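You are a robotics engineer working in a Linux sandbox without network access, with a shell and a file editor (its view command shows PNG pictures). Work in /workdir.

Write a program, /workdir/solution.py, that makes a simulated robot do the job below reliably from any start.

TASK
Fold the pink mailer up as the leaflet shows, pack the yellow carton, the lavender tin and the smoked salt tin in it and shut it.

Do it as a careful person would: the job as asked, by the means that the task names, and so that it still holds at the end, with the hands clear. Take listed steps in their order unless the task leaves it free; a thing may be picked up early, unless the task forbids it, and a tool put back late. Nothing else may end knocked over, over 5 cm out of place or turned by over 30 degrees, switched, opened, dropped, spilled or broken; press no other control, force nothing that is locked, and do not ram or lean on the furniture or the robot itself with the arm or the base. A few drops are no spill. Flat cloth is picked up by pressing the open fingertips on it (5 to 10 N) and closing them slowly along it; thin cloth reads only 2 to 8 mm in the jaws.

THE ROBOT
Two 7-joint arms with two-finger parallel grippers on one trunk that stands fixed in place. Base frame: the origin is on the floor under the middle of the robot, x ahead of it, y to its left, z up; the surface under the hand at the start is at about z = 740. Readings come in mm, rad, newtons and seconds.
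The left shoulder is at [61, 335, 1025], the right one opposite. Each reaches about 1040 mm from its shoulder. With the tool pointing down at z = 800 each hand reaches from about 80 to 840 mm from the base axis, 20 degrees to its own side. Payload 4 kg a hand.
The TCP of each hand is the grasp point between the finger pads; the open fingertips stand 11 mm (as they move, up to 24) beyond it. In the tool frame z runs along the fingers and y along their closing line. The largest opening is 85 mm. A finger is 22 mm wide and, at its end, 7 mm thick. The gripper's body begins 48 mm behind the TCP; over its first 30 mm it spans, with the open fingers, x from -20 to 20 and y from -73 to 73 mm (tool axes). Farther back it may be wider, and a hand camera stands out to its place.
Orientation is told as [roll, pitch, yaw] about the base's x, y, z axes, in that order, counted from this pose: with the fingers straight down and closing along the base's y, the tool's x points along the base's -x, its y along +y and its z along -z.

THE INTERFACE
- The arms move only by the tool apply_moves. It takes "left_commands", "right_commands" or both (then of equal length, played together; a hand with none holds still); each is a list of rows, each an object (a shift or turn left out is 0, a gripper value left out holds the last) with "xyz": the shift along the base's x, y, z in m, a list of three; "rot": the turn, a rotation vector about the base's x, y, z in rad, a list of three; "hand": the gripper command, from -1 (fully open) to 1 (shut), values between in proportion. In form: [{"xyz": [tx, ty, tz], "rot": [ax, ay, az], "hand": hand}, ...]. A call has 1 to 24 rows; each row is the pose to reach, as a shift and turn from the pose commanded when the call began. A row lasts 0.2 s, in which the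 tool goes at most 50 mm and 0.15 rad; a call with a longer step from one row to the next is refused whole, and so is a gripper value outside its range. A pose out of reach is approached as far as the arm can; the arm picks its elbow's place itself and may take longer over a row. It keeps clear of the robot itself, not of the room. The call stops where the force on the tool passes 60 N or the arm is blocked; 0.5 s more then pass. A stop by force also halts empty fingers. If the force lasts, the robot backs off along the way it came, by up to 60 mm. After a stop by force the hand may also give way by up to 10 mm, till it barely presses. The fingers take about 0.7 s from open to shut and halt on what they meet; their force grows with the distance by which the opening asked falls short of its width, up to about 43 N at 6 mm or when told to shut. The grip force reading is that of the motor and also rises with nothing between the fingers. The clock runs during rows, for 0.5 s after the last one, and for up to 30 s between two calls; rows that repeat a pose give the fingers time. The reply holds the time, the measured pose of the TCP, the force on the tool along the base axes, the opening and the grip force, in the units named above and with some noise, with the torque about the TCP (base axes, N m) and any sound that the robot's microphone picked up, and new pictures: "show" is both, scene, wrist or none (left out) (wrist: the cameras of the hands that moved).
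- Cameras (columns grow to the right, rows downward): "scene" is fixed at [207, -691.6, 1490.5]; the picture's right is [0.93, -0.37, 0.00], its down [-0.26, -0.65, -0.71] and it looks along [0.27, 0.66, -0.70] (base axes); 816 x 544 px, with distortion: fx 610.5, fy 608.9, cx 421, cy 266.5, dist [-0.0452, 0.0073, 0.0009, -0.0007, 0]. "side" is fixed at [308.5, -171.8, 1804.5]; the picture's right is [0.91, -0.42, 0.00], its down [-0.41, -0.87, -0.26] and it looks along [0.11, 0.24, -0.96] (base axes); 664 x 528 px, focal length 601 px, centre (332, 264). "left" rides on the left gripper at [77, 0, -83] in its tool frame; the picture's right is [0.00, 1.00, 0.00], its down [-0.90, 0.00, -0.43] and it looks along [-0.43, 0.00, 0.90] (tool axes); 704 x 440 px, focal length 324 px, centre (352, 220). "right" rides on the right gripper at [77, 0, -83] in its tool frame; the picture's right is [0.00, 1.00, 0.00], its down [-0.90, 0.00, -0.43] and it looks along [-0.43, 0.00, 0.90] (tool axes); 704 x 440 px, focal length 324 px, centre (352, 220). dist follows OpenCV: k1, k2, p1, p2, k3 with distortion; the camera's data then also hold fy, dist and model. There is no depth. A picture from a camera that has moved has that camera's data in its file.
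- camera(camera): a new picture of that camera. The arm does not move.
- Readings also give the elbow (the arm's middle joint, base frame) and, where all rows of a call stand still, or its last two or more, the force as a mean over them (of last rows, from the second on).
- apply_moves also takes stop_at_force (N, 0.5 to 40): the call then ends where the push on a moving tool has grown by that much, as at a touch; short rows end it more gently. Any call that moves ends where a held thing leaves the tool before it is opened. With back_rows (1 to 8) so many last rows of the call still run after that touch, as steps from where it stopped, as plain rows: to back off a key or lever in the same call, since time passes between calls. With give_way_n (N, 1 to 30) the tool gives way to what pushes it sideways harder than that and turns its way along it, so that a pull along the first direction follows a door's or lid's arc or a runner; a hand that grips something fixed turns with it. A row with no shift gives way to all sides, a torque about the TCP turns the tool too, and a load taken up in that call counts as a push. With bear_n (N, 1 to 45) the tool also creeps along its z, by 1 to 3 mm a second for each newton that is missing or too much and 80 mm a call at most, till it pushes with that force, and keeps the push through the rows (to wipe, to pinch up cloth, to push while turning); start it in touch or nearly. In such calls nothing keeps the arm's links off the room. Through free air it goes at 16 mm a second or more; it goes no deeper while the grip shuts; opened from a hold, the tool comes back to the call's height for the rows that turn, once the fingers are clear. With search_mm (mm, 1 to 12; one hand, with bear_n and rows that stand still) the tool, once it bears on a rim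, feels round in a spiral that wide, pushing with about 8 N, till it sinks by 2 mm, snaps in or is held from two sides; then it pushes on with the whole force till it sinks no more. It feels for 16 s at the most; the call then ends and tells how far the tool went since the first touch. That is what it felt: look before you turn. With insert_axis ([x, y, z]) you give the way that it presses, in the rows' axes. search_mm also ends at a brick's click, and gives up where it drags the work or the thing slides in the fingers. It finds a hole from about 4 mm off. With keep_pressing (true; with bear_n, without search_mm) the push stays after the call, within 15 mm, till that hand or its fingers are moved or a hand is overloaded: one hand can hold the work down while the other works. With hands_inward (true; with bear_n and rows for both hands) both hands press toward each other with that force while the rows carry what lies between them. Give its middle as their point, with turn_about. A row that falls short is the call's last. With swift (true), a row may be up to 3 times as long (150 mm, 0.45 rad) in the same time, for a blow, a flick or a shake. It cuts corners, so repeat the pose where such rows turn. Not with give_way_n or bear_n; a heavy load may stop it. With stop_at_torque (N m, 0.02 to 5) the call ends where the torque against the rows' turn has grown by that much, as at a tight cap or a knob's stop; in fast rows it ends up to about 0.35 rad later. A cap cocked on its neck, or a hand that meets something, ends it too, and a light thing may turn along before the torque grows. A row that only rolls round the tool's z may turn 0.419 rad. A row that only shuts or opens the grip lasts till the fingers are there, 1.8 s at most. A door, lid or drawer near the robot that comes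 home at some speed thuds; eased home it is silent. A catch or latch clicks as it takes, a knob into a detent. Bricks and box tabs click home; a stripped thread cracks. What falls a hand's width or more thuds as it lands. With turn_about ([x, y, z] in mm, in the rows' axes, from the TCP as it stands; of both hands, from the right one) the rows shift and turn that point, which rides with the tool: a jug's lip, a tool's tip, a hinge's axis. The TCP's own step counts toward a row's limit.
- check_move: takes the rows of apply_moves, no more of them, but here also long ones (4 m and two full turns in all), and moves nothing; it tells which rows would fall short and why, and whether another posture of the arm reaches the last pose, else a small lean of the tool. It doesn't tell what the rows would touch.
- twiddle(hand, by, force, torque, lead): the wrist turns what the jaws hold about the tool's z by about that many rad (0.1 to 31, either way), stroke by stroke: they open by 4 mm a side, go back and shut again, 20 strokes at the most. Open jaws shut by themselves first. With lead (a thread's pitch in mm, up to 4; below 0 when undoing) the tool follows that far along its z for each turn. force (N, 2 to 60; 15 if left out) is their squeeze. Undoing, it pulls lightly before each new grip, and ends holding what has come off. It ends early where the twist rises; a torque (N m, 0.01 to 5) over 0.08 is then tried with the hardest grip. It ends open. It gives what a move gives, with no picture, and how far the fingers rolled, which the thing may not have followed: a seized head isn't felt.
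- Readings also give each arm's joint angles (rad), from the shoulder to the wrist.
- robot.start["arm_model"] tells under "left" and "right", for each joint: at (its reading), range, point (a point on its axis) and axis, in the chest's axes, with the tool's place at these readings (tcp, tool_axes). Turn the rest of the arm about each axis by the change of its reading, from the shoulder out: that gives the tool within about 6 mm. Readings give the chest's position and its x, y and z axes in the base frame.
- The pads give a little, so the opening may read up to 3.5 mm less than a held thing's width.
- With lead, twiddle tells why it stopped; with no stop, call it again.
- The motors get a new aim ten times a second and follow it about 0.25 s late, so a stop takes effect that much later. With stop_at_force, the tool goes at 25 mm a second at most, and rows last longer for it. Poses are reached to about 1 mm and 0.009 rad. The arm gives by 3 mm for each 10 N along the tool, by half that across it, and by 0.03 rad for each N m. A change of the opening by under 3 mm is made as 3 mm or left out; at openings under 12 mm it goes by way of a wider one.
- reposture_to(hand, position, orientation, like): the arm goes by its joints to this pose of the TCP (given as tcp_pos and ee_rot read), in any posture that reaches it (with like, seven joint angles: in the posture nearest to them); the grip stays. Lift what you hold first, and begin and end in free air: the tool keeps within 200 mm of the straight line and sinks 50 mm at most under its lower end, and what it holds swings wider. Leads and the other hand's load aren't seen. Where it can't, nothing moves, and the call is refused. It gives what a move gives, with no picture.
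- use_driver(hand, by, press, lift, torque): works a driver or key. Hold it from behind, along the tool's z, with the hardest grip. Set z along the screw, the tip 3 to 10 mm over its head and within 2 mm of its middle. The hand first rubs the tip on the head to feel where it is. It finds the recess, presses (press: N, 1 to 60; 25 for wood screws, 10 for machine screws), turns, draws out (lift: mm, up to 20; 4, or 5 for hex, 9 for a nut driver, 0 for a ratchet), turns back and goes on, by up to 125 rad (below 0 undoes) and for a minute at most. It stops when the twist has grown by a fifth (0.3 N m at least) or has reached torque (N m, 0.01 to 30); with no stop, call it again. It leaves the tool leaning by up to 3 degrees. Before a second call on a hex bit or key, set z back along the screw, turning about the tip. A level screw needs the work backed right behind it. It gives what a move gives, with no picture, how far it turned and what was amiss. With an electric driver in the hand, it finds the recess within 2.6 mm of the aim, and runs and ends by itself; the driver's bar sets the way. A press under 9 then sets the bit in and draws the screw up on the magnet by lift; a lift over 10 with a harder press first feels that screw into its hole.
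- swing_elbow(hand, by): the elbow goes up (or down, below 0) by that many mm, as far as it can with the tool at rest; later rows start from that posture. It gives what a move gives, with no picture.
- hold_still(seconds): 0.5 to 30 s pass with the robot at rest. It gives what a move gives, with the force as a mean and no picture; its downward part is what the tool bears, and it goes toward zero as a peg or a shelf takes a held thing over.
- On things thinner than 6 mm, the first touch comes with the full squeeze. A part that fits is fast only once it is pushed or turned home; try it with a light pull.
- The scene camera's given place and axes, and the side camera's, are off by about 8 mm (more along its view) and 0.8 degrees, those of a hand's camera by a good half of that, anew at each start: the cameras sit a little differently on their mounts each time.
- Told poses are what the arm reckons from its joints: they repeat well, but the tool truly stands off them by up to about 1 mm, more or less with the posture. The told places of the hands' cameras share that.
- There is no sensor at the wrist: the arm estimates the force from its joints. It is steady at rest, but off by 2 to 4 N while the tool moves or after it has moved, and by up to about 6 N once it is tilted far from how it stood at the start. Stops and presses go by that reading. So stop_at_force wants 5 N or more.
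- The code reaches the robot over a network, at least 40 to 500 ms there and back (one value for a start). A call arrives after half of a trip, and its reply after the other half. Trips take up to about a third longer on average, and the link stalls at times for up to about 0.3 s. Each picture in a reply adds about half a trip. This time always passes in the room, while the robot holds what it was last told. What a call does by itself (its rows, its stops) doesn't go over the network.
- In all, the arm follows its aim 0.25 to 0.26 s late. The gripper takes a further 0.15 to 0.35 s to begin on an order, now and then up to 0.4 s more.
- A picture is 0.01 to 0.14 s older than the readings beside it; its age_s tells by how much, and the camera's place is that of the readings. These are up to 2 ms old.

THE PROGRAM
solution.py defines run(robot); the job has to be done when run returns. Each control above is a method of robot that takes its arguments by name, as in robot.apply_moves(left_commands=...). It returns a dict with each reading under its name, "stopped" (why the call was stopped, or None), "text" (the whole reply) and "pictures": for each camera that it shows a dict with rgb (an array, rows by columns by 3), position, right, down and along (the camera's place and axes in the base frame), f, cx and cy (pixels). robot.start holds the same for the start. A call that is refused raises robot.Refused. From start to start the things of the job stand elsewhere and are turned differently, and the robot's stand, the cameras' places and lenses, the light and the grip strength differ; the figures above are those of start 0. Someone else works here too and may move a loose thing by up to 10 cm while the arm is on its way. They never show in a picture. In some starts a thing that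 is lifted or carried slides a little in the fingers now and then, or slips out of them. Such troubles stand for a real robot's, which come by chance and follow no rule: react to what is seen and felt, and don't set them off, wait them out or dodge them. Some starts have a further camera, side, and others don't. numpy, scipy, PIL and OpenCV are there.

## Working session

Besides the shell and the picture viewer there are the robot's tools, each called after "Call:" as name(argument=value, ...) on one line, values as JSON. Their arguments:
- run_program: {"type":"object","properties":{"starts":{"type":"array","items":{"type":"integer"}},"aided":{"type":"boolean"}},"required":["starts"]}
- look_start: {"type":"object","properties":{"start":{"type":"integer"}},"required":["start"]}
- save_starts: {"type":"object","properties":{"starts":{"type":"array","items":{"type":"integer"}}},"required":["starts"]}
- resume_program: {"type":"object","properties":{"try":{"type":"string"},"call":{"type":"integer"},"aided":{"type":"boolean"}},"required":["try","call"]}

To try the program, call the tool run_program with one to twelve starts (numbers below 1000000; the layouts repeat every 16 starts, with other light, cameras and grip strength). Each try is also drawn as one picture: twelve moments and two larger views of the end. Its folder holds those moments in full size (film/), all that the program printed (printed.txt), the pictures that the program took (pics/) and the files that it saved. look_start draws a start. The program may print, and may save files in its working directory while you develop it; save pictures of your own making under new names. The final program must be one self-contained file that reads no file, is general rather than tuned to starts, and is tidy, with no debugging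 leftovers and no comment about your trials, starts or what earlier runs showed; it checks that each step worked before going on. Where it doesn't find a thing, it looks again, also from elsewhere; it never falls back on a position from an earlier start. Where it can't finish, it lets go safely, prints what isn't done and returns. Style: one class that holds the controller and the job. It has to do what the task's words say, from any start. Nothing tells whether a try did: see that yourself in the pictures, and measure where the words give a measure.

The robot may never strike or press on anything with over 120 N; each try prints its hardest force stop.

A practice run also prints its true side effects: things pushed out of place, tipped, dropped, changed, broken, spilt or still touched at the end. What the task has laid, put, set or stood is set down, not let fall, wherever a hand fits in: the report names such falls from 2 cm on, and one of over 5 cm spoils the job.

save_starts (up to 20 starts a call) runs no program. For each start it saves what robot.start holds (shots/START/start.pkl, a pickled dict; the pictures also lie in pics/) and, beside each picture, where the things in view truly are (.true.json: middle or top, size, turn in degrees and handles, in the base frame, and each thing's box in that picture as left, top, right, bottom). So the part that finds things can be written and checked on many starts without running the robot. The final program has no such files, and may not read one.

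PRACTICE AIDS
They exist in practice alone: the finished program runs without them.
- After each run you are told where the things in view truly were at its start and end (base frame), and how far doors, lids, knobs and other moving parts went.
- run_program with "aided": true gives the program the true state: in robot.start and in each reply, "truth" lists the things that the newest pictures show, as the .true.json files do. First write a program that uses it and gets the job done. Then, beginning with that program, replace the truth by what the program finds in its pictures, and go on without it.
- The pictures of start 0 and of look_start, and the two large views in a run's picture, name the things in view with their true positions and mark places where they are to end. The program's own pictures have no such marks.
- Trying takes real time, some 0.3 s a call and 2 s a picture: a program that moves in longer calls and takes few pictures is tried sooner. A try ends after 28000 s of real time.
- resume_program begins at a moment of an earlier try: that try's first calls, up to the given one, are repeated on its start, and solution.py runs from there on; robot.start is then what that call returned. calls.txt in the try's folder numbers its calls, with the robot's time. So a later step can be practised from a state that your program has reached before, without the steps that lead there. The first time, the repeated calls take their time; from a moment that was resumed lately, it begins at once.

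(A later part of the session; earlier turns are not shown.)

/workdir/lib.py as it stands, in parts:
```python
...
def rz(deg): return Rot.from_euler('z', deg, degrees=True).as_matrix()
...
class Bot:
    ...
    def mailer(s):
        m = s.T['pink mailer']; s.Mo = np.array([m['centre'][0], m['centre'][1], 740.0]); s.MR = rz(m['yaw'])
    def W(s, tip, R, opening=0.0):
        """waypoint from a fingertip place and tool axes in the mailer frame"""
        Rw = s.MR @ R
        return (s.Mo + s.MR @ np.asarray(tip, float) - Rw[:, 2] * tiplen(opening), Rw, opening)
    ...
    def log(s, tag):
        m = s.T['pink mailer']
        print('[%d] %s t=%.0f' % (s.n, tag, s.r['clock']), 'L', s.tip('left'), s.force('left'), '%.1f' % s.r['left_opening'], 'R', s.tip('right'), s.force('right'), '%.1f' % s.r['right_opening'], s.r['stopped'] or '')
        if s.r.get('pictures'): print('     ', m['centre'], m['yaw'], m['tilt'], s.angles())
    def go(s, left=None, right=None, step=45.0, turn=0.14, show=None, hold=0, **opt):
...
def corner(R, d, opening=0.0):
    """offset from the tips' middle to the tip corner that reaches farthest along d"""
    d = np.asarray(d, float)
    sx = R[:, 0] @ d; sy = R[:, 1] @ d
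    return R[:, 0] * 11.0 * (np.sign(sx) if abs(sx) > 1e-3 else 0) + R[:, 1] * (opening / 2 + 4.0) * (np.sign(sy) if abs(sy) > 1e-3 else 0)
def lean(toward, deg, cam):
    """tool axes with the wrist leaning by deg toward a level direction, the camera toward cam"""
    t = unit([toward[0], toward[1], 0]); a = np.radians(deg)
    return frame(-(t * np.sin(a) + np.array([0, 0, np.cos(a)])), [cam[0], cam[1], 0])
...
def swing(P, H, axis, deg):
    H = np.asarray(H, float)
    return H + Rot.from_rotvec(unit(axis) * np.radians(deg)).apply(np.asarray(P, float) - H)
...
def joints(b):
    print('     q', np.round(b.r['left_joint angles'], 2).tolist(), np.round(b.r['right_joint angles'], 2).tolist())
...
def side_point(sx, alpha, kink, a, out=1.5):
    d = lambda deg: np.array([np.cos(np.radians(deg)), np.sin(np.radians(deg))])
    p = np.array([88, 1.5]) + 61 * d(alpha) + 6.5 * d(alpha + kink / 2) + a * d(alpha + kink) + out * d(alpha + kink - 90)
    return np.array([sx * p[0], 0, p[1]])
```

```bash
cd /workdir
cat > stages.py <<'EOF'
def press(b, h, xy, R, depth, **other):
    c = corner(R, [0, 0, -1])
    b.go(**{h: b.W([xy[0], xy[1], -depth] - c, R)}, **other, step=20, hold=1)
def above(b, xy, R, z): return b.W([xy[0], xy[1], z] - corner(R, [0, 0, -1]), R)
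def front_wall(b):
    RL = lean([-1, 0], 30, [0, -1]); RR = lean([1, 0], 0, [0, -1]); cr = RR[:, 0] * -11
    X = 45
    b.go(left=above(b, (-20, 33), RL, 40), right=b.W([X, -124, 60] - cr, RR))
    press(b, 'left', (-20, 33), RL, 17, right=b.W([X, -124, -1] - cr, RR)); b.log('down')
    def arc(a, r, dz=0): return b.W(np.array([X, -54 - r * np.cos(np.radians(a)), dz + r * np.sin(np.radians(a))]) - cr, RR)
    b.go(left=above(b, (-20, 28), RL, -17), right=arc(0, 47, -1), step=6, hold=1); b.log('in')
    b.go(right=[arc(a, 47) for a in range(5, 46, 5)] + [arc(45, 75), arc(0, 70, 1), arc(0, 58, 1)], step=15)
    pts = ((49, 1), (44, 10), (39, 20), (32, 28), (20, 34), (0, 36), (-20, 36), (-32, 34), (-38, 28), (-42, 22), (-43, 16))
    b.go(right=[b.W(np.array([X, -54 - y, z]) - cr, RR) for y, z in pts], step=10, hold=1, show='wrist'); b.log('over')
    b.go(right=[b.W(np.array([X, -54 - y, z]) - cr, RR) for y, z in ((-36, 32), (-20, 40), (0, 45), (18, 48), (25, 90))], step=14, show='wrist'); b.log('free')
def carry_and_back(b, goal):
    RL = lean([-1, 0], 30, [0, -1]); RP = lean([1, 0], 0, [-1, 0])
    b.go(left=[above(b, (-20, 33), RL, 40), b.W([-120, 30, 160], RL)], right=b.W([30, -58, 100], RP, 40))
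    b.go(right=[b.W([30, -57, 24], RP, 40), b.W([30, -55, 24], RP, 0)], step=30, hold=3); b.log('pinch')
    b.Mo = np.array([goal[0], goal[1], 740.0]); b.MR = rz(-90)
    RH = lean([-1, 0.35], 31, [0, 1])
    b.go(right=b.W([30, -55, 25], RP, 0), left=b.W([-120, 80, 120], lean([-1, 0], 30, [1, 0])), step=30)
    b.go(left=above(b, (-45, 95), RH, 50))
    press(b, 'left', (-45, 95), RH, 14); b.log('down')
    def lift(a): return b.W(swing([30, -54, 1.5], [0, 54, 1.5], [1, 0, 0], -a) + [0, 0, 23.0], RP, 0)
    b.go(right=[lift(a) for a in range(7, 85, 7)], show='scene'); b.log('lift'); joints(b)
    b.go(right=[lift(a) for a in (75, 65, 55, 45)])
    b.go(left=[above(b, (-60, 100), RH, 40), above(b, (-220, 120), RH, 130)], step=40)
    b.go(right=[lift(a) for a in (35, 25, 15, 8, 3)]); b.log('flat')
    b.go(right=b.W([30, -56, 28], RP, 40), hold=2)
    b.go(right=b.W([30, -58, 100], RP, 40), show='both'); b.log('let go')
def sweep(b):
    RH = lean([1, 0], 40, [0, -1]); RS = lean([1, 0], 0, [0, 1]); cs = np.array([0, -11.0, 0])
    def lid(a, r=199, out=0):
        t = np.radians(a)
        p = np.array([10, 54 + 218 * np.cos(t) + out, 1.5 + 218 * np.sin(t) - 20]) if a <= 90 else np.array([10, 54 + r * np.cos(t) + 1.5 * np.sin(t), 1.5 + r * np.sin(t) - 1.5 * np.cos(t)])
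        return b.W(p - cs, RS)
    b.go(left=b.W([-120, 260, 170], RS), right=above(b, (145, 0), RH, 100))
    b.go(left=lid(26, out=12), right=above(b, (145, 0), RH, 30))
    press(b, 'right', (145, 0), RH, 14); b.log('down')
    b.go(left=[lid(a) for a in range(28, 91, 7)] + [lid(98), lid(106, 190), lid(113, 165), lid(119, 135), lid(124, 105), lid(128, 80), lid(131, 55)], show='scene'); b.log('131')
    b.go(left=[lid(a, 52) for a in (138, 145, 152, 158)], hold=1, show='scene'); b.log('158'); joints(b)
    b.go(left=[lid(a, r) for a, r in ((145, 55), (133, 60), (127, 90), (121, 125), (114, 165), (106, 190), (98, 199), (90, 199), (84, 199), (78, 199))] + [b.W([10, 130, 260], RS)], show='scene'); b.log('free')
def ears(b, h, sx):
    RE = lean([sx, 0], 50, [0, -1])
    for sy in (-1, 1):
        def at(a, r=33, z=18): return b.W([sx * (84.5 + r * np.cos(np.radians(a))), sy * (56 - r * np.sin(np.radians(a))), z], RE)
        if sy == 1:
            b.go(**{h: [b.W([sx * 160, 20, 30], RE), b.W([sx * 160, 82, 20], RE), b.W([sx * 118, 82, 18], RE)]})
        b.go(**{h: [at(a) for a in range(-30, 136, 15)]}, hold=1, show='wrist'); b.log('ear over')
        b.go(**{h: [at(a) for a in (115, 95, 75, 55)] + [at(50, 55, 25)]}, show='wrist'); b.log('ear free')
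def all_ears(b):
    RL = lean([-1, 0], 15, [0, -1]); RE = lean([1, 0], 50, [0, -1])
    b.go(left=[b.W([-60, 0, 260], lean([-1, 0], 10, [1, 0])), b.W([-10, 0, 200], RL)], right=[b.W([160, 0, 100], RE), b.W([160, -85, 100], RE)])
    b.go(left=above(b, (-10, 0), RL, 40), right=b.W([118, -82, 60], RE))
    press(b, 'left', (-10, 0), RL, 10, right=b.W([118, -82, 18], RE)); b.log('down')
    ears(b, 'right', 1)
    RR = lean([1, 0], 15, [0, -1]); RE = lean([-1, 0], 50, [0, -1]); R1 = lean([1, 0], 50, [0, -1])
    b.go(left=[above(b, (-20, 0), RL, 90), b.W([-130, -85, 110], RE), b.W([-118, -82, 60], RE)], right=[b.W([130, 0, 90], R1), b.W([40, 0, 110], RR), above(b, (10, 0), RR, 50)])
    press(b, 'right', (10, 0), RR, 10, left=b.W([-118, -82, 18], RE)); b.log('down'); joints(b)
    ears(b, 'left', -1)
def restore(b, h, sx):
    RE = lean([sx, 0], 50, [0, -1]); P = lambda x, y, z: b.W([sx * x, y, z], RE)
    b.go(**{h: [P(160, 20, 60), P(160, 105, 70), P(105, 105, 100)]})
    b.go(**{h: [P(105, 62, 100), P(105, 90, 100)]}, step=12, show='wrist'); b.log('back pushed')
    b.go(**{h: [P(170, 90, 100), P(160, -92, 60), P(60, -92, 40)]})
    b.go(**{h: [P(60, -64, 40), P(60, -80, 40)]}, step=8, show='wrist'); b.log('front pushed')
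def side_lift(b, h, sx):
    RR = lean([1, 0], 0, [-sx, 0]); cr = np.array([-11.0 * sx, 0, 0])
    b.go(**{h: b.W([sx * 225, 0, 60] - cr, RR)})
    b.go(**{h: b.W([sx * 225, 0, -1] - cr, RR)}, step=20, hold=1); b.log('down'); joints(b)
    def arc(a, pre): return b.W(swing([sx * (213 - pre), 0, -1], [sx * 88, 0, 1.5], [0, -sx, 0], a) - cr, RR)
    b.go(**{h: arc(0, 4.5)}, step=6, hold=1); b.log('in')
    b.go(**{h: [arc(a, 4.5) for a in range(4, 61, 4)] + [arc(60, -20)]}, show='wrist'); b.log('free')
def pusher(b, sx, p, lam, op=55, off=6):
    R = lean([sx, 0], lam, [0, -1]); inward = R[:, 1] * -np.sign(R[0, 1]) * sx
    return b.W(p - inward * (op / 2 + off), R, op)
def side_roll(b, h, sx):
    push = lambda p, *a: pusher(b, sx, p, *a)
    b.go(**{h: [push(np.array([sx * 225, 0, 110]), 20), push(np.array([sx * 218, 0, 27]), 20)]})
    b.go(**{h: [push(np.array([sx * 200, 0, 29]), 21)] + [push(side_point(sx, a, 20, 44), min(35, 10 + a)) for a in range(12, 91, 6)]}, show='wrist'); b.log('90')
    b.go(**{h: [push(side_point(sx, 90, k, 44), 35 - (k - 22) * 0.2) for k in (30, 40, 50, 60, 70, 80, 90)]}, show='wrist'); b.log('k90'); joints(b)
def side_lock(b, h, sx, o):
    def roll(k, a, lam):
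        p = side_point(sx, 90, k, a); op = (91 - sx * p[0]) / np.cos(np.radians(lam))
        return pusher(b, sx, p, lam, op, 0)
    RL = lean([-sx, 0], 15, [0, -1])
    b.go(**{h: [roll(100, 42, 17), roll(110, 41, 13), roll(120, 40, 9)]}, hold=1, show='wrist'); b.log('k120')
    b.go(**{o: [above(b, (-sx * 25, 0), RL, 80), above(b, (-sx * 120, 0), RL, 150)]})
    b.go(**{h: [roll(k, 39, max(0, (140 - k) * .4)) for k in (126, 132, 138, 144, 150)]}, hold=1, show='wrist'); b.log('k150')
    b.go(**{h: [roll(k, 40, 0) for k in (155, 160, 165, 170)]}, hold=1, show='wrist'); b.log('k170')
    RV = lean([1, 0], 0, [0, -1])
    b.go(**{h: [b.W([sx * 85, 0, 22], RV, 0)]}, hold=4, show='wrist'); b.log('shut')
    b.go(**{h: b.W([sx * 85, 0, 22], RV, 30)}, hold=3, show='wrist'); b.log('open')
EOF
cat > e.py <<'EOF'
def run(robot):
    b = Bot(robot); b.mailer()
    front_wall(b); carry_and_back(b, (365, 230)); b.mailer(); sweep(b); b.mailer(); all_ears(b); restore(b, 'left', -1)
EOF
cat lib.py stages.py e.py > solution.py
```

```text
(no output)
```

Call:
run_program(starts=[15], aided=true)

```text
start 15: the program ran to its end; ended at 107 s after 42 calls; force stops 0; side effects: gift box front is still touched; picture: runs/020_start15/film.png
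truly, at the start (base frame, mm): pink mailer middle [440.0, 183.0, 741.0], turned -78.0 degrees; yellow carton middle [488.0, -304.0, 755.0], turned 7.0 degrees; pink mailer inside top [444.0, 184.0, 743.0], turned -78.0 degrees; lavender tin middle [468.0, -146.0, 756.0], turned 7.0 degrees; smoked salt tin middle [478.0, -225.0, 756.0], turned 7.0 degrees; pink mailer right back ear middle [544.0, 94.0, 741.0], turned to 0.0 degrees (shut 90.0, open 0.0); pink mailer back wall middle [523.0, 201.0, 741.0], turned to -0.0 degrees (shut 90.0, open 0.0); pink mailer right outer wall middle [465.0, 67.0, 741.0], turned to -0.0 degrees (shut 90.0, open 0.0); pink mailer right lid wing middle [625.0, 121.0, 741.0], turned to 0.0 degrees (shut 90.0, open 0.0); orange prep tray middle [478.0, -227.0, 745.0], turned 7.0 degrees; pink mailer lid middle [604.0, 218.0, 741.0], turned to -0.0 degrees (shut 90.0, open 0.0); pink mailer right wall top middle [472.0, 34.0, 741.0], turned to 0.0 degrees (shut 90.0, open 0.0); pink mailer right inner wall middle [479.0, 1.0, 741.0], turned to 0.0 degrees (shut 90.0, open 0.0); pink mailer right front ear middle [381.0, 60.0, 741.0], turned to -0.0 degrees (shut 90.0, open 0.0); pink mailer left back ear middle [499.0, 307.0, 741.0], turned to 0.0 degrees (shut 90.0, open 0.0); pink mailer front wall middle [358.0, 166.0, 741.0], turned to 0.0 degrees (shut 90.0, open 0.0)
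truly, at the end (base frame, mm): pink mailer middle [345.0, 181.0, 757.0], turned 46.0 degrees; yellow carton middle [488.0, -304.0, 755.0], turned 7.0 degrees; pink mailer inside top [342.0, 183.0, 760.0], turned 46.0 degrees; lavender tin middle [468.0, -146.0, 756.0], turned 7.0 degrees; smoked salt tin middle [478.0, -225.0, 756.0], turned 7.0 degrees; pink mailer left front ear middle [327.0, 47.0, 741.0], turned to 0.2 degrees (shut 90.0, open 0.0); pink mailer left outer wall middle [262.0, 96.0, 759.0], turned to 2.7 degrees (shut 90.0, open 0.0); pink mailer front wall middle [403.0, 124.0, 742.0], turned to 17.0 degrees (shut 90.0, open 0.0); pink mailer left wall top middle [239.0, 71.0, 760.0], turned to 1.0 degrees (shut 90.0, open 0.0); pink mailer left inner wall middle [216.0, 47.0, 763.0], turned to 1.0 degrees (shut 90.0, open 0.0); pink mailer left back ear middle [218.0, 153.0, 795.0], turned to 0.7 degrees (shut 90.0, open 0.0); pink mailer back wall middle [293.0, 231.0, 796.0], turned to 31.0 degrees (shut 90.0, open 0.0); pink mailer right front ear middle [479.0, 202.0, 742.0], turned to -0.5 degrees (shut 90.0, open 0.0); pink mailer right outer wall middle [428.0, 266.0, 758.0], turned to 0.2 degrees (shut 90.0, open 0.0); pink mailer left lid wing middle [184.0, 199.0, 858.0], turned to 0.8 degrees (shut 90.0, open 0.0); pink mailer lid middle [253.0, 270.0, 857.0], turned to -0.4 degrees (shut 90.0, open 0.0)
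truly, parts that move: pink mailer right back ear turns from 90 (shut) to 0 (open) degrees: 0 at the start, 0 to 0.1 on the way, 0.1 at the end; pink mailer back wall turns from 90 (shut) to 0 (open) degrees: -0 at the start, -0 to 83.6 on the way, 31 at the end; pink mailer right outer wall turns from 90 (shut) to 0 (open) degrees: -0 at the start, -0 to 0.4 on the way, 0.2 at the end; pink mailer right lid wing turns from 90 (shut) to 0 (open) degrees: 0 at the start, 0 to 0.2 on the way, 0.2 at the end; pink mailer lid turns from 90 (shut) to 0 (open) degrees: -0 at the start, -0.4 to 0.6 on the way, -0.4 at the end; pink mailer right wall top turns from 90 (shut) to 0 (open) degrees: 0 at the start, -0.1 to 0 on the way, -0.1 at the end; pink mailer right inner wall turns from 90 (shut) to 0 (open) degrees: 0 at the start, 0 to 0 on the way, -0 at the end; pink mailer right front ear turns from 90 (shut) to 0 (open) degrees: -0 at the start, -23.2 to -0 on the way, -0.5 at the end
30] ear over t=82 L [-12.2   4.3 137.4] [-0.1  0.5  0.4] 0.0 R [ 69.3 -76.6  26.5] [ 0.4 -0.2  0.6] 0.0 
      [339.0, 186.0, 754.0] 46.0 14 bw=31 fw=36 lbe=1 lfe=-10 low=1 lwt=1 lid=-0 rbe=0 rfe=-7 row=0 rwt=-0
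[31] ear free t=84 L [-12.2   4.4 137.4] [-0.1  0.5  0.4] 0.0 R [127.3 -94.8  32.3] [-0.   0.7 -0.4] 0.0 
      [339.0, 186.0, 754.0] 46.0 14 bw=31 fw=36 lbe=1 lfe=-10 llw=1 low=1 lid=-0 rbe=0 rfe=-7 rlw=0 row=0
[33] down t=89 L [-123.3  -77.1  162.7] [1.2 0.4 1.5] 0.0 R [  16.  -109.3    4.6] [-1.8 -2.7 12.1] 0.0 
     q [-0.12, -0.79, -1.55, 2.51, -0.01, 0.52, -0.9] [1.19, 0.85, 0.6, 1.78, 2.1, -0.88, 1.29]
   >> left hand out of reach, approached as far as the arm can: row 2 (row 2: joint 4 at its end (1 is at the shoulder); short by 10.0 mm and 0.0 rad)
[34] ear over t=90 L [-118.7  -69.5  163.7] [0.1 0.  1.3] 0.0 R [  16.  -109.3    4.6] [-1.8 -2.6 12.1] 0.0 
      [345.0, 181.0, 758.0] 46.0 17 bw=31 fw=18 lbe=1 lfe=0 liw=1 llw=1 low=3 lwt=1 lid=-0 rfe=-0 tf=0
[35] ear free t=92 L [-177.8  -50.3  170.1] [ 1.6 -0.9  0.6] 0.0 R [  16.  -109.3    4.6] [-1.7 -2.8 12.1] 0.0 
      [345.0, 181.0, 758.0] 46.0 17 bw=31 fw=17 lbe=1 lfe=0 liw=1 llw=1 low=3 lwt=1 lid=-0 rfe=-0 tf=0
   >> left hand out of reach, approached as far as the arm can: row 3 (row 3: the arm would meet the robot's body; short by 24.0 mm and 0.0 rad)
[37] ear over t=97 L [-160.6  -57.7  174.2] [-0.2  0.4  0.6] 0.0 R [  16.  -109.2    4.6] [-1.7 -2.5 12.1] 0.0 
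      [345.0, 181.0, 758.0] 46.0 17 bw=31 fw=17 lbe=1 lfe=0 liw=1 llw=1 low=3 lwt=1 lid=-0 rfe=-0 tf=0
[38] ear free t=99 L [-219.1  -76.3  181.5] [2.5 0.3 0.3] 0.0 R [  16.  -109.2    4.6] [-1.7 -2.6 11.9] 0.0 
      [345.0, 181.0, 758.0] 46.0 17 bw=31 fw=17 lbe=1 lfe=0 liw=1 llw=1 low=3 lwt=1 rfe=-0 row=0 tf=0
   >> left hand out of reach, approached as far as the arm can: row 4 (row 4: the arm would meet the robot's body; short by 19.0 mm and 0.0 rad)
[40] back pushed t=102 L [-259.3  -19.7  224.5] [-1.3  0.8  0.5] 0.0 R [  16.  -109.2    4.6] [-1.9 -2.5 12.2] 0.0 
      [345.0, 181.0, 757.0] 46.0 17 bw=31 fw=17 lbe=1 lfe=0 liw=1 llw=1 low=3 lwt=1 rfe=-0 row=0 tf=0
   >> left hand out of reach, approached as far as the arm can: row 6 (row 6: the arm would meet the robot's body; short by 30.0 mm and 0.0 rad)
[42] front pushed t=106 L [-317.4 -124.1  198.3] [0.5 1.2 0.4] 0.0 R [  16.  -109.1    4.6] [-1.8 -2.4 12. ] 0.0 
      [345.0, 181.0, 757.0] 46.0 17 bw=31 fw=17 lbe=1 lfe=0 liw=1 llw=1 low=3 lwt=1 lid=-0 rfe=-0 row=0
```

```bash
cd /workdir; ls; ls runs; head -c 7000 runs/020_start15/printed.txt
```

```text
e.py
lib.py
pics
runs
shots
solution.py
stages.py
start0
v
viz.py
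002_start15
003_start15
004_start15
005_start15
006_start15
007_start15
008_start15
009_start15
010_start15
011_start15
011_start3
012_start15
013_start15
014_start15
015_start15
016_start15
017_start15
018_start15
019_start15
020_start15
[2] down t=5 L [-16.   33.5   3.1] [-5.4 -6.3 44.9] 0.0 R [  45.4 -135.1   -0.2] [-0.6 -0.8  1.6] 0.0 
[3] in t=7 L [-16.   34.1   3.1] [-3.4  1.7 42. ] 0.0 R [  45.5 -126.1   -0.1] [  4.3 -23.3   7.9] 0.0 
[5] over t=16 L [-15.8  36.1   3.2] [-3.1  3.9 40.8] 0.0 R [ 43.7 -27.2  25.2] [  3.3 -11.   16.2] 0.0 
      [444.0, 183.0, 741.0] -76.0 0 bw=0 fw=146 lbe=0 lfe=-23 low=0 lwt=-0 lid=-0 rbe=0 rfe=-23 row=0 rwt=-0
[6] free t=19 L [-15.8  36.1   3.2] [-2.9  3.6 41.5] 0.0 R [ 45.2 -89.9  90.4] [ 1.5 -0.  -0.4] 0.0 
      [444.0, 183.0, 741.0] -76.0 0 bw=0 fw=76 lbe=0 lfe=-10 llw=-0 low=0 lwt=-0 lid=-0 rbe=0 rfe=-10 row=0
[8] pinch t=26 L [-119.4   30.1  160.3] [ 0.   0.6 -0.4] 0.0 R [ 30.7 -55.2  24.2] [-0.2  0.2 -1. ] 2.9 
[11] down t=34 L [-41.4  84.5   4.5] [-1.6 -4.3 33.7] 0.0 R [ 30.7 -54.7  25.1] [-0.3  1.8 -0.4] 2.9 
[12] lift t=37 L [-41.3  84.8   4.4] [-1.2 -3.8 34. ] 0.0 R [ 30.7  42.2 131.4] [-0.8 -4.  -6.6] 3.2 
      [414.0, 228.0, 795.0] -90.0 84 bw=84 fw=6 lbe=1 lfe=-10 liw=-0 llw=1 low=2 lwt=-0 lid=1 rfe=-10 row=0
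     q [-0.44, 0.87, -0.31, 1.82, -0.34, 0.79, 0.53] [0.81, 0.95, -0.47, 0.92, 0.39, 1.35, 0.38]
[15] flat t=43 L [-217.1  109.3  133.4] [-1.   2.  -2.4] 0.0 R [ 30.8 -53.6  29.9] [0.3 0.7 0.1] 2.9 
[17] let go t=45 L [-217.1  109.3  133.4] [-1.1  2.  -2.3] 0.0 R [ 30.3 -57.9 100.7] [ 0.5 -1.  -0.8] 40.0 
      [381.0, 228.0, 769.0] -90.0 30 bw=32 fw=50 lbe=1 lfe=-10 liw=-0 low=1 lwt=-0 rfe=-10 riw=0 row=0 rwt=-0
[20] down t=54 L [ 10.4 272.6  78.6] [-0.3 -0.6 -1.7] 0.0 R [142.5   0.8   4.4] [10.3 -6.  33.7] 5.6 
[21] 131 t=58 L [10.1 29.7 44.7] [ 0.7 -1.   0. ] 0.0 R [142.5   0.8   4.3] [10.3 -6.1 33.7] 5.2 
      [322.0, 201.0, 752.0] -4.0 11 bw=30 fw=15 lbe=1 lfe=-10 lid=-0 rbe=0 rfe=-2 riw=-0 rlw=0 row=0 rwt=-0
[22] 158 t=60 L [10.8 17.4 22.5] [ 0.4 -0.5 -0.6] 0.0 R [142.5   0.8   4.3] [10.6 -5.9 34. ] 5.2 
      [322.0, 201.0, 752.0] -4.0 11 bw=30 fw=15 lbe=1 lfe=-10 lid=-0 rbe=0 rfe=-2 riw=-0 rlw=0 row=0 rwt=-0
     q [0.27, 0.56, -0.06, 2.14, 0.08, 0.44, -0.4] [0.24, 0.91, -0.44, 2.08, 1.09, -0.32, 1.57]
[23] free t=64 L [ 10.6 130.3 260.9] [-0.  -0.8 -0.9] 0.0 R [142.5   0.8   4.3] [10.3 -5.8 33.6] 5.2 
      [322.0, 201.0, 752.0] -4.0 11 bw=30 fw=15 lfe=-10 low=1 lwt=1 rbe=0 rfe=-2 riw=-0 rlw=0 row=0 rwt=-0
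   >> right hand out of reach, approached as far as the arm can: row 9 (row 9: the arm is stretched; short by 14.0 mm and 0.105 rad) | stopped in row 10 (right hand): the held thing left the tool; the commanded pose is now the measured one
   >> right hand out of reach, approached as far as the arm can: row 4 (row 4: joint 4, 6 at its end (1 is at the shoulder); short by 6.0 mm and 0.052 rad)
[26] down t=75 L [-12.3   4.3 137.2] [-0.1  0.5  0.4] 0.0 R [129.9 -37.4  25.3] [ 1.  -0.2  0.7] 0.0 
   >> right hand out of reach, approached as far as the arm can: row 2 (row 2: joint 4 at its end (1 is at the shoulder); short by 10.0 mm and 0.0 rad)
[27] ear over t=76 L [-12.1   4.3 137.4] [-0.   0.5  0.3] 0.0 R [123.5 -29.2  25.6] [-0.9  1.2 -0.3] 0.0 
      [339.0, 186.0, 754.0] 46.0 13 bw=31 fw=36 lbe=1 lfe=-10 low=1 lid=-0 rbe=0 rfe=-7 riw=-0 row=0 rwt=-0
   >> right hand out of reach, approached as far as the arm can: row 1 (row 1: joint 4 at its end (1 is at the shoulder); short by 10.0 mm and 0.0 rad)
[28] ear free t=77 L [-12.2   4.4 137.3] [-0.1  0.5  0.4] 0.0 R [124.9 -28.3  25.3] [-0.8  0.8  0.3] 0.0 
      [339.0, 186.0, 754.0] 46.0 13 bw=31 fw=36 lbe=1 lfe=-10 low=1 lid=-0 rbe=0 rfe=-7 riw=-0 row=0 rwt=-0
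   >> right hand out of reach, approached as far as the arm can: row 1 (row 1: joint 4 at its end (1 is at the shoulder); short by 25.0 mm and 0.0 rad)
[30] ear over t=82 L [-12.2   4.3 137.4] [-0.1  0.5  0.4] 0.0 R [ 69.3 -76.6  26.5] [ 0.4 -0.2  0.6] 0.0 
      [339.0, 186.0, 754.0] 46.0 14 bw=31 fw=36 lbe=1 lfe=-10 low=1 lwt=1 lid=-0 rbe=0 rfe=-7 row=0 rwt=-0
[31] ear free t=84 L [-12.2   4.4 137.4] [-0.1  0.5  0.4] 0.0 R [127.3 -94.8  32.3] [-0.   0.7 -0.4] 0.0 
      [339.0, 186.0, 754.0] 46.0 14 bw=31 fw=36 lbe=1 lfe=-10 llw=1 low=1 lid=-0 rbe=0 rfe=-7 rlw=0 row=0
[33] down t=89 L [-123.3  -77.1  162.7] [1.2 0.4 1.5] 0.0 R [  16.  -109.3    4.6] [-1.8 -2.7 12.1] 0.0 
     q [-0.12, -0.79, -1.55, 2.51, -0.01, 0.52, -0.9] [1.19, 0.85, 0.6, 1.78, 2.1, -0.88, 1.29]
   >> left hand out of reach, approached as far as the arm can: row 2 (row 2: joint 4 at its end (1 is at the shoulder); short by 10.0 mm and 0.0 rad)
[34] ear over t=90 L [-118.7  -69.5  163.7] [0.1 0.  1.3] 0.0 R [  16.  -109.3    4.6] [-1.8 -2.6 12.1] 0.0 
      [345.0, 181.0, 758.0] 46.0 17 bw=31 fw=18 lbe=1 lfe=0 liw=1 llw=1 low=3 lwt=1 lid=-0 rfe=-0 tf=0
[35] ear free t=92 L [-177.8  -50.3  170.1] [ 1.6 -0.9  0.6] 0.0 R [  16.  -109.3    4.6] [-1.7 -2.8 12.1] 0.0 
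      [345.0, 181.0, 758.0] 46.0 17 bw=31 fw=17 lbe=1 lfe=0 liw=1 llw=1 low=3 lwt=1 lid=-0 rfe=-0 tf=0
   >> left hand out of reach, approached as far as the arm can: row 3 (row 3: the arm would meet the robot's body; short by 24.0 mm and 0.0 rad)
[37] ear over t=97 L [-160.6  -57.7  174.2] [-0.2  0.4  0.6] 0.0 R [  16.  -109.2    4.6] [-1.7 -2.5 12.1] 0.0 
      [345.0, 181.0, 758.0] 46.0 17 bw=31 fw=17 lbe=1 lfe=0 liw=1 llw=1 low=3 lwt=1 lid=-0 rfe=-0 tf=0
[38] ear free t=99 L [-219.1  -76.3  181.5] [2.5 0.3 0.3] 0.0 R [  16.  -109.2    4.6] [-1.7 -2.6 11.9] 0.0 
      [345.0, 181.0, 758.0] 46.0 17 bw=31 fw=17 lbe=1 lfe=0 liw=1 llw=1 low=3 lwt=1 rfe=-0 row=0 tf=0
   >> left hand out of reach, approached as far as the arm can: row 4 (row 4: the arm would meet the robot's body; short by 19.0 mm and 0.0 rad)
[40] back pushed t=102 L [-259.3  -19.7  224.5] [-1.3  0.8  0.5] 0.0 R [  16.  -109.2    4.6] [-1.9 -2.5 12.2] 0.0 
      [345.0, 181.0, 757.0] 46.0 17 bw=31 fw=17 lbe=1 lfe=0 liw=1 llw=1 low=3 lwt=1 rfe=-0 row=0 tf=0
   >> left hand out of reach, approached as far as the arm can: row 6 (row 6: the arm would meet the robot's body; short by 30.0 mm and 0.0 rad)
[42] front pushed t=106 L [-317.4 -124.1  198.3] [0.5 1.2 0.4] 0.0 R [  16.  -109.1    4.6] [-1.8 -2.4 12. ] 0.0 
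      [345.0, 181.0, 757.0] 46.0 17 bw=31 fw=17 lbe=1 lfe=0 liw=1 llw=1 low=3 lwt=1 lid=-0 rfe=-0 row=0
```

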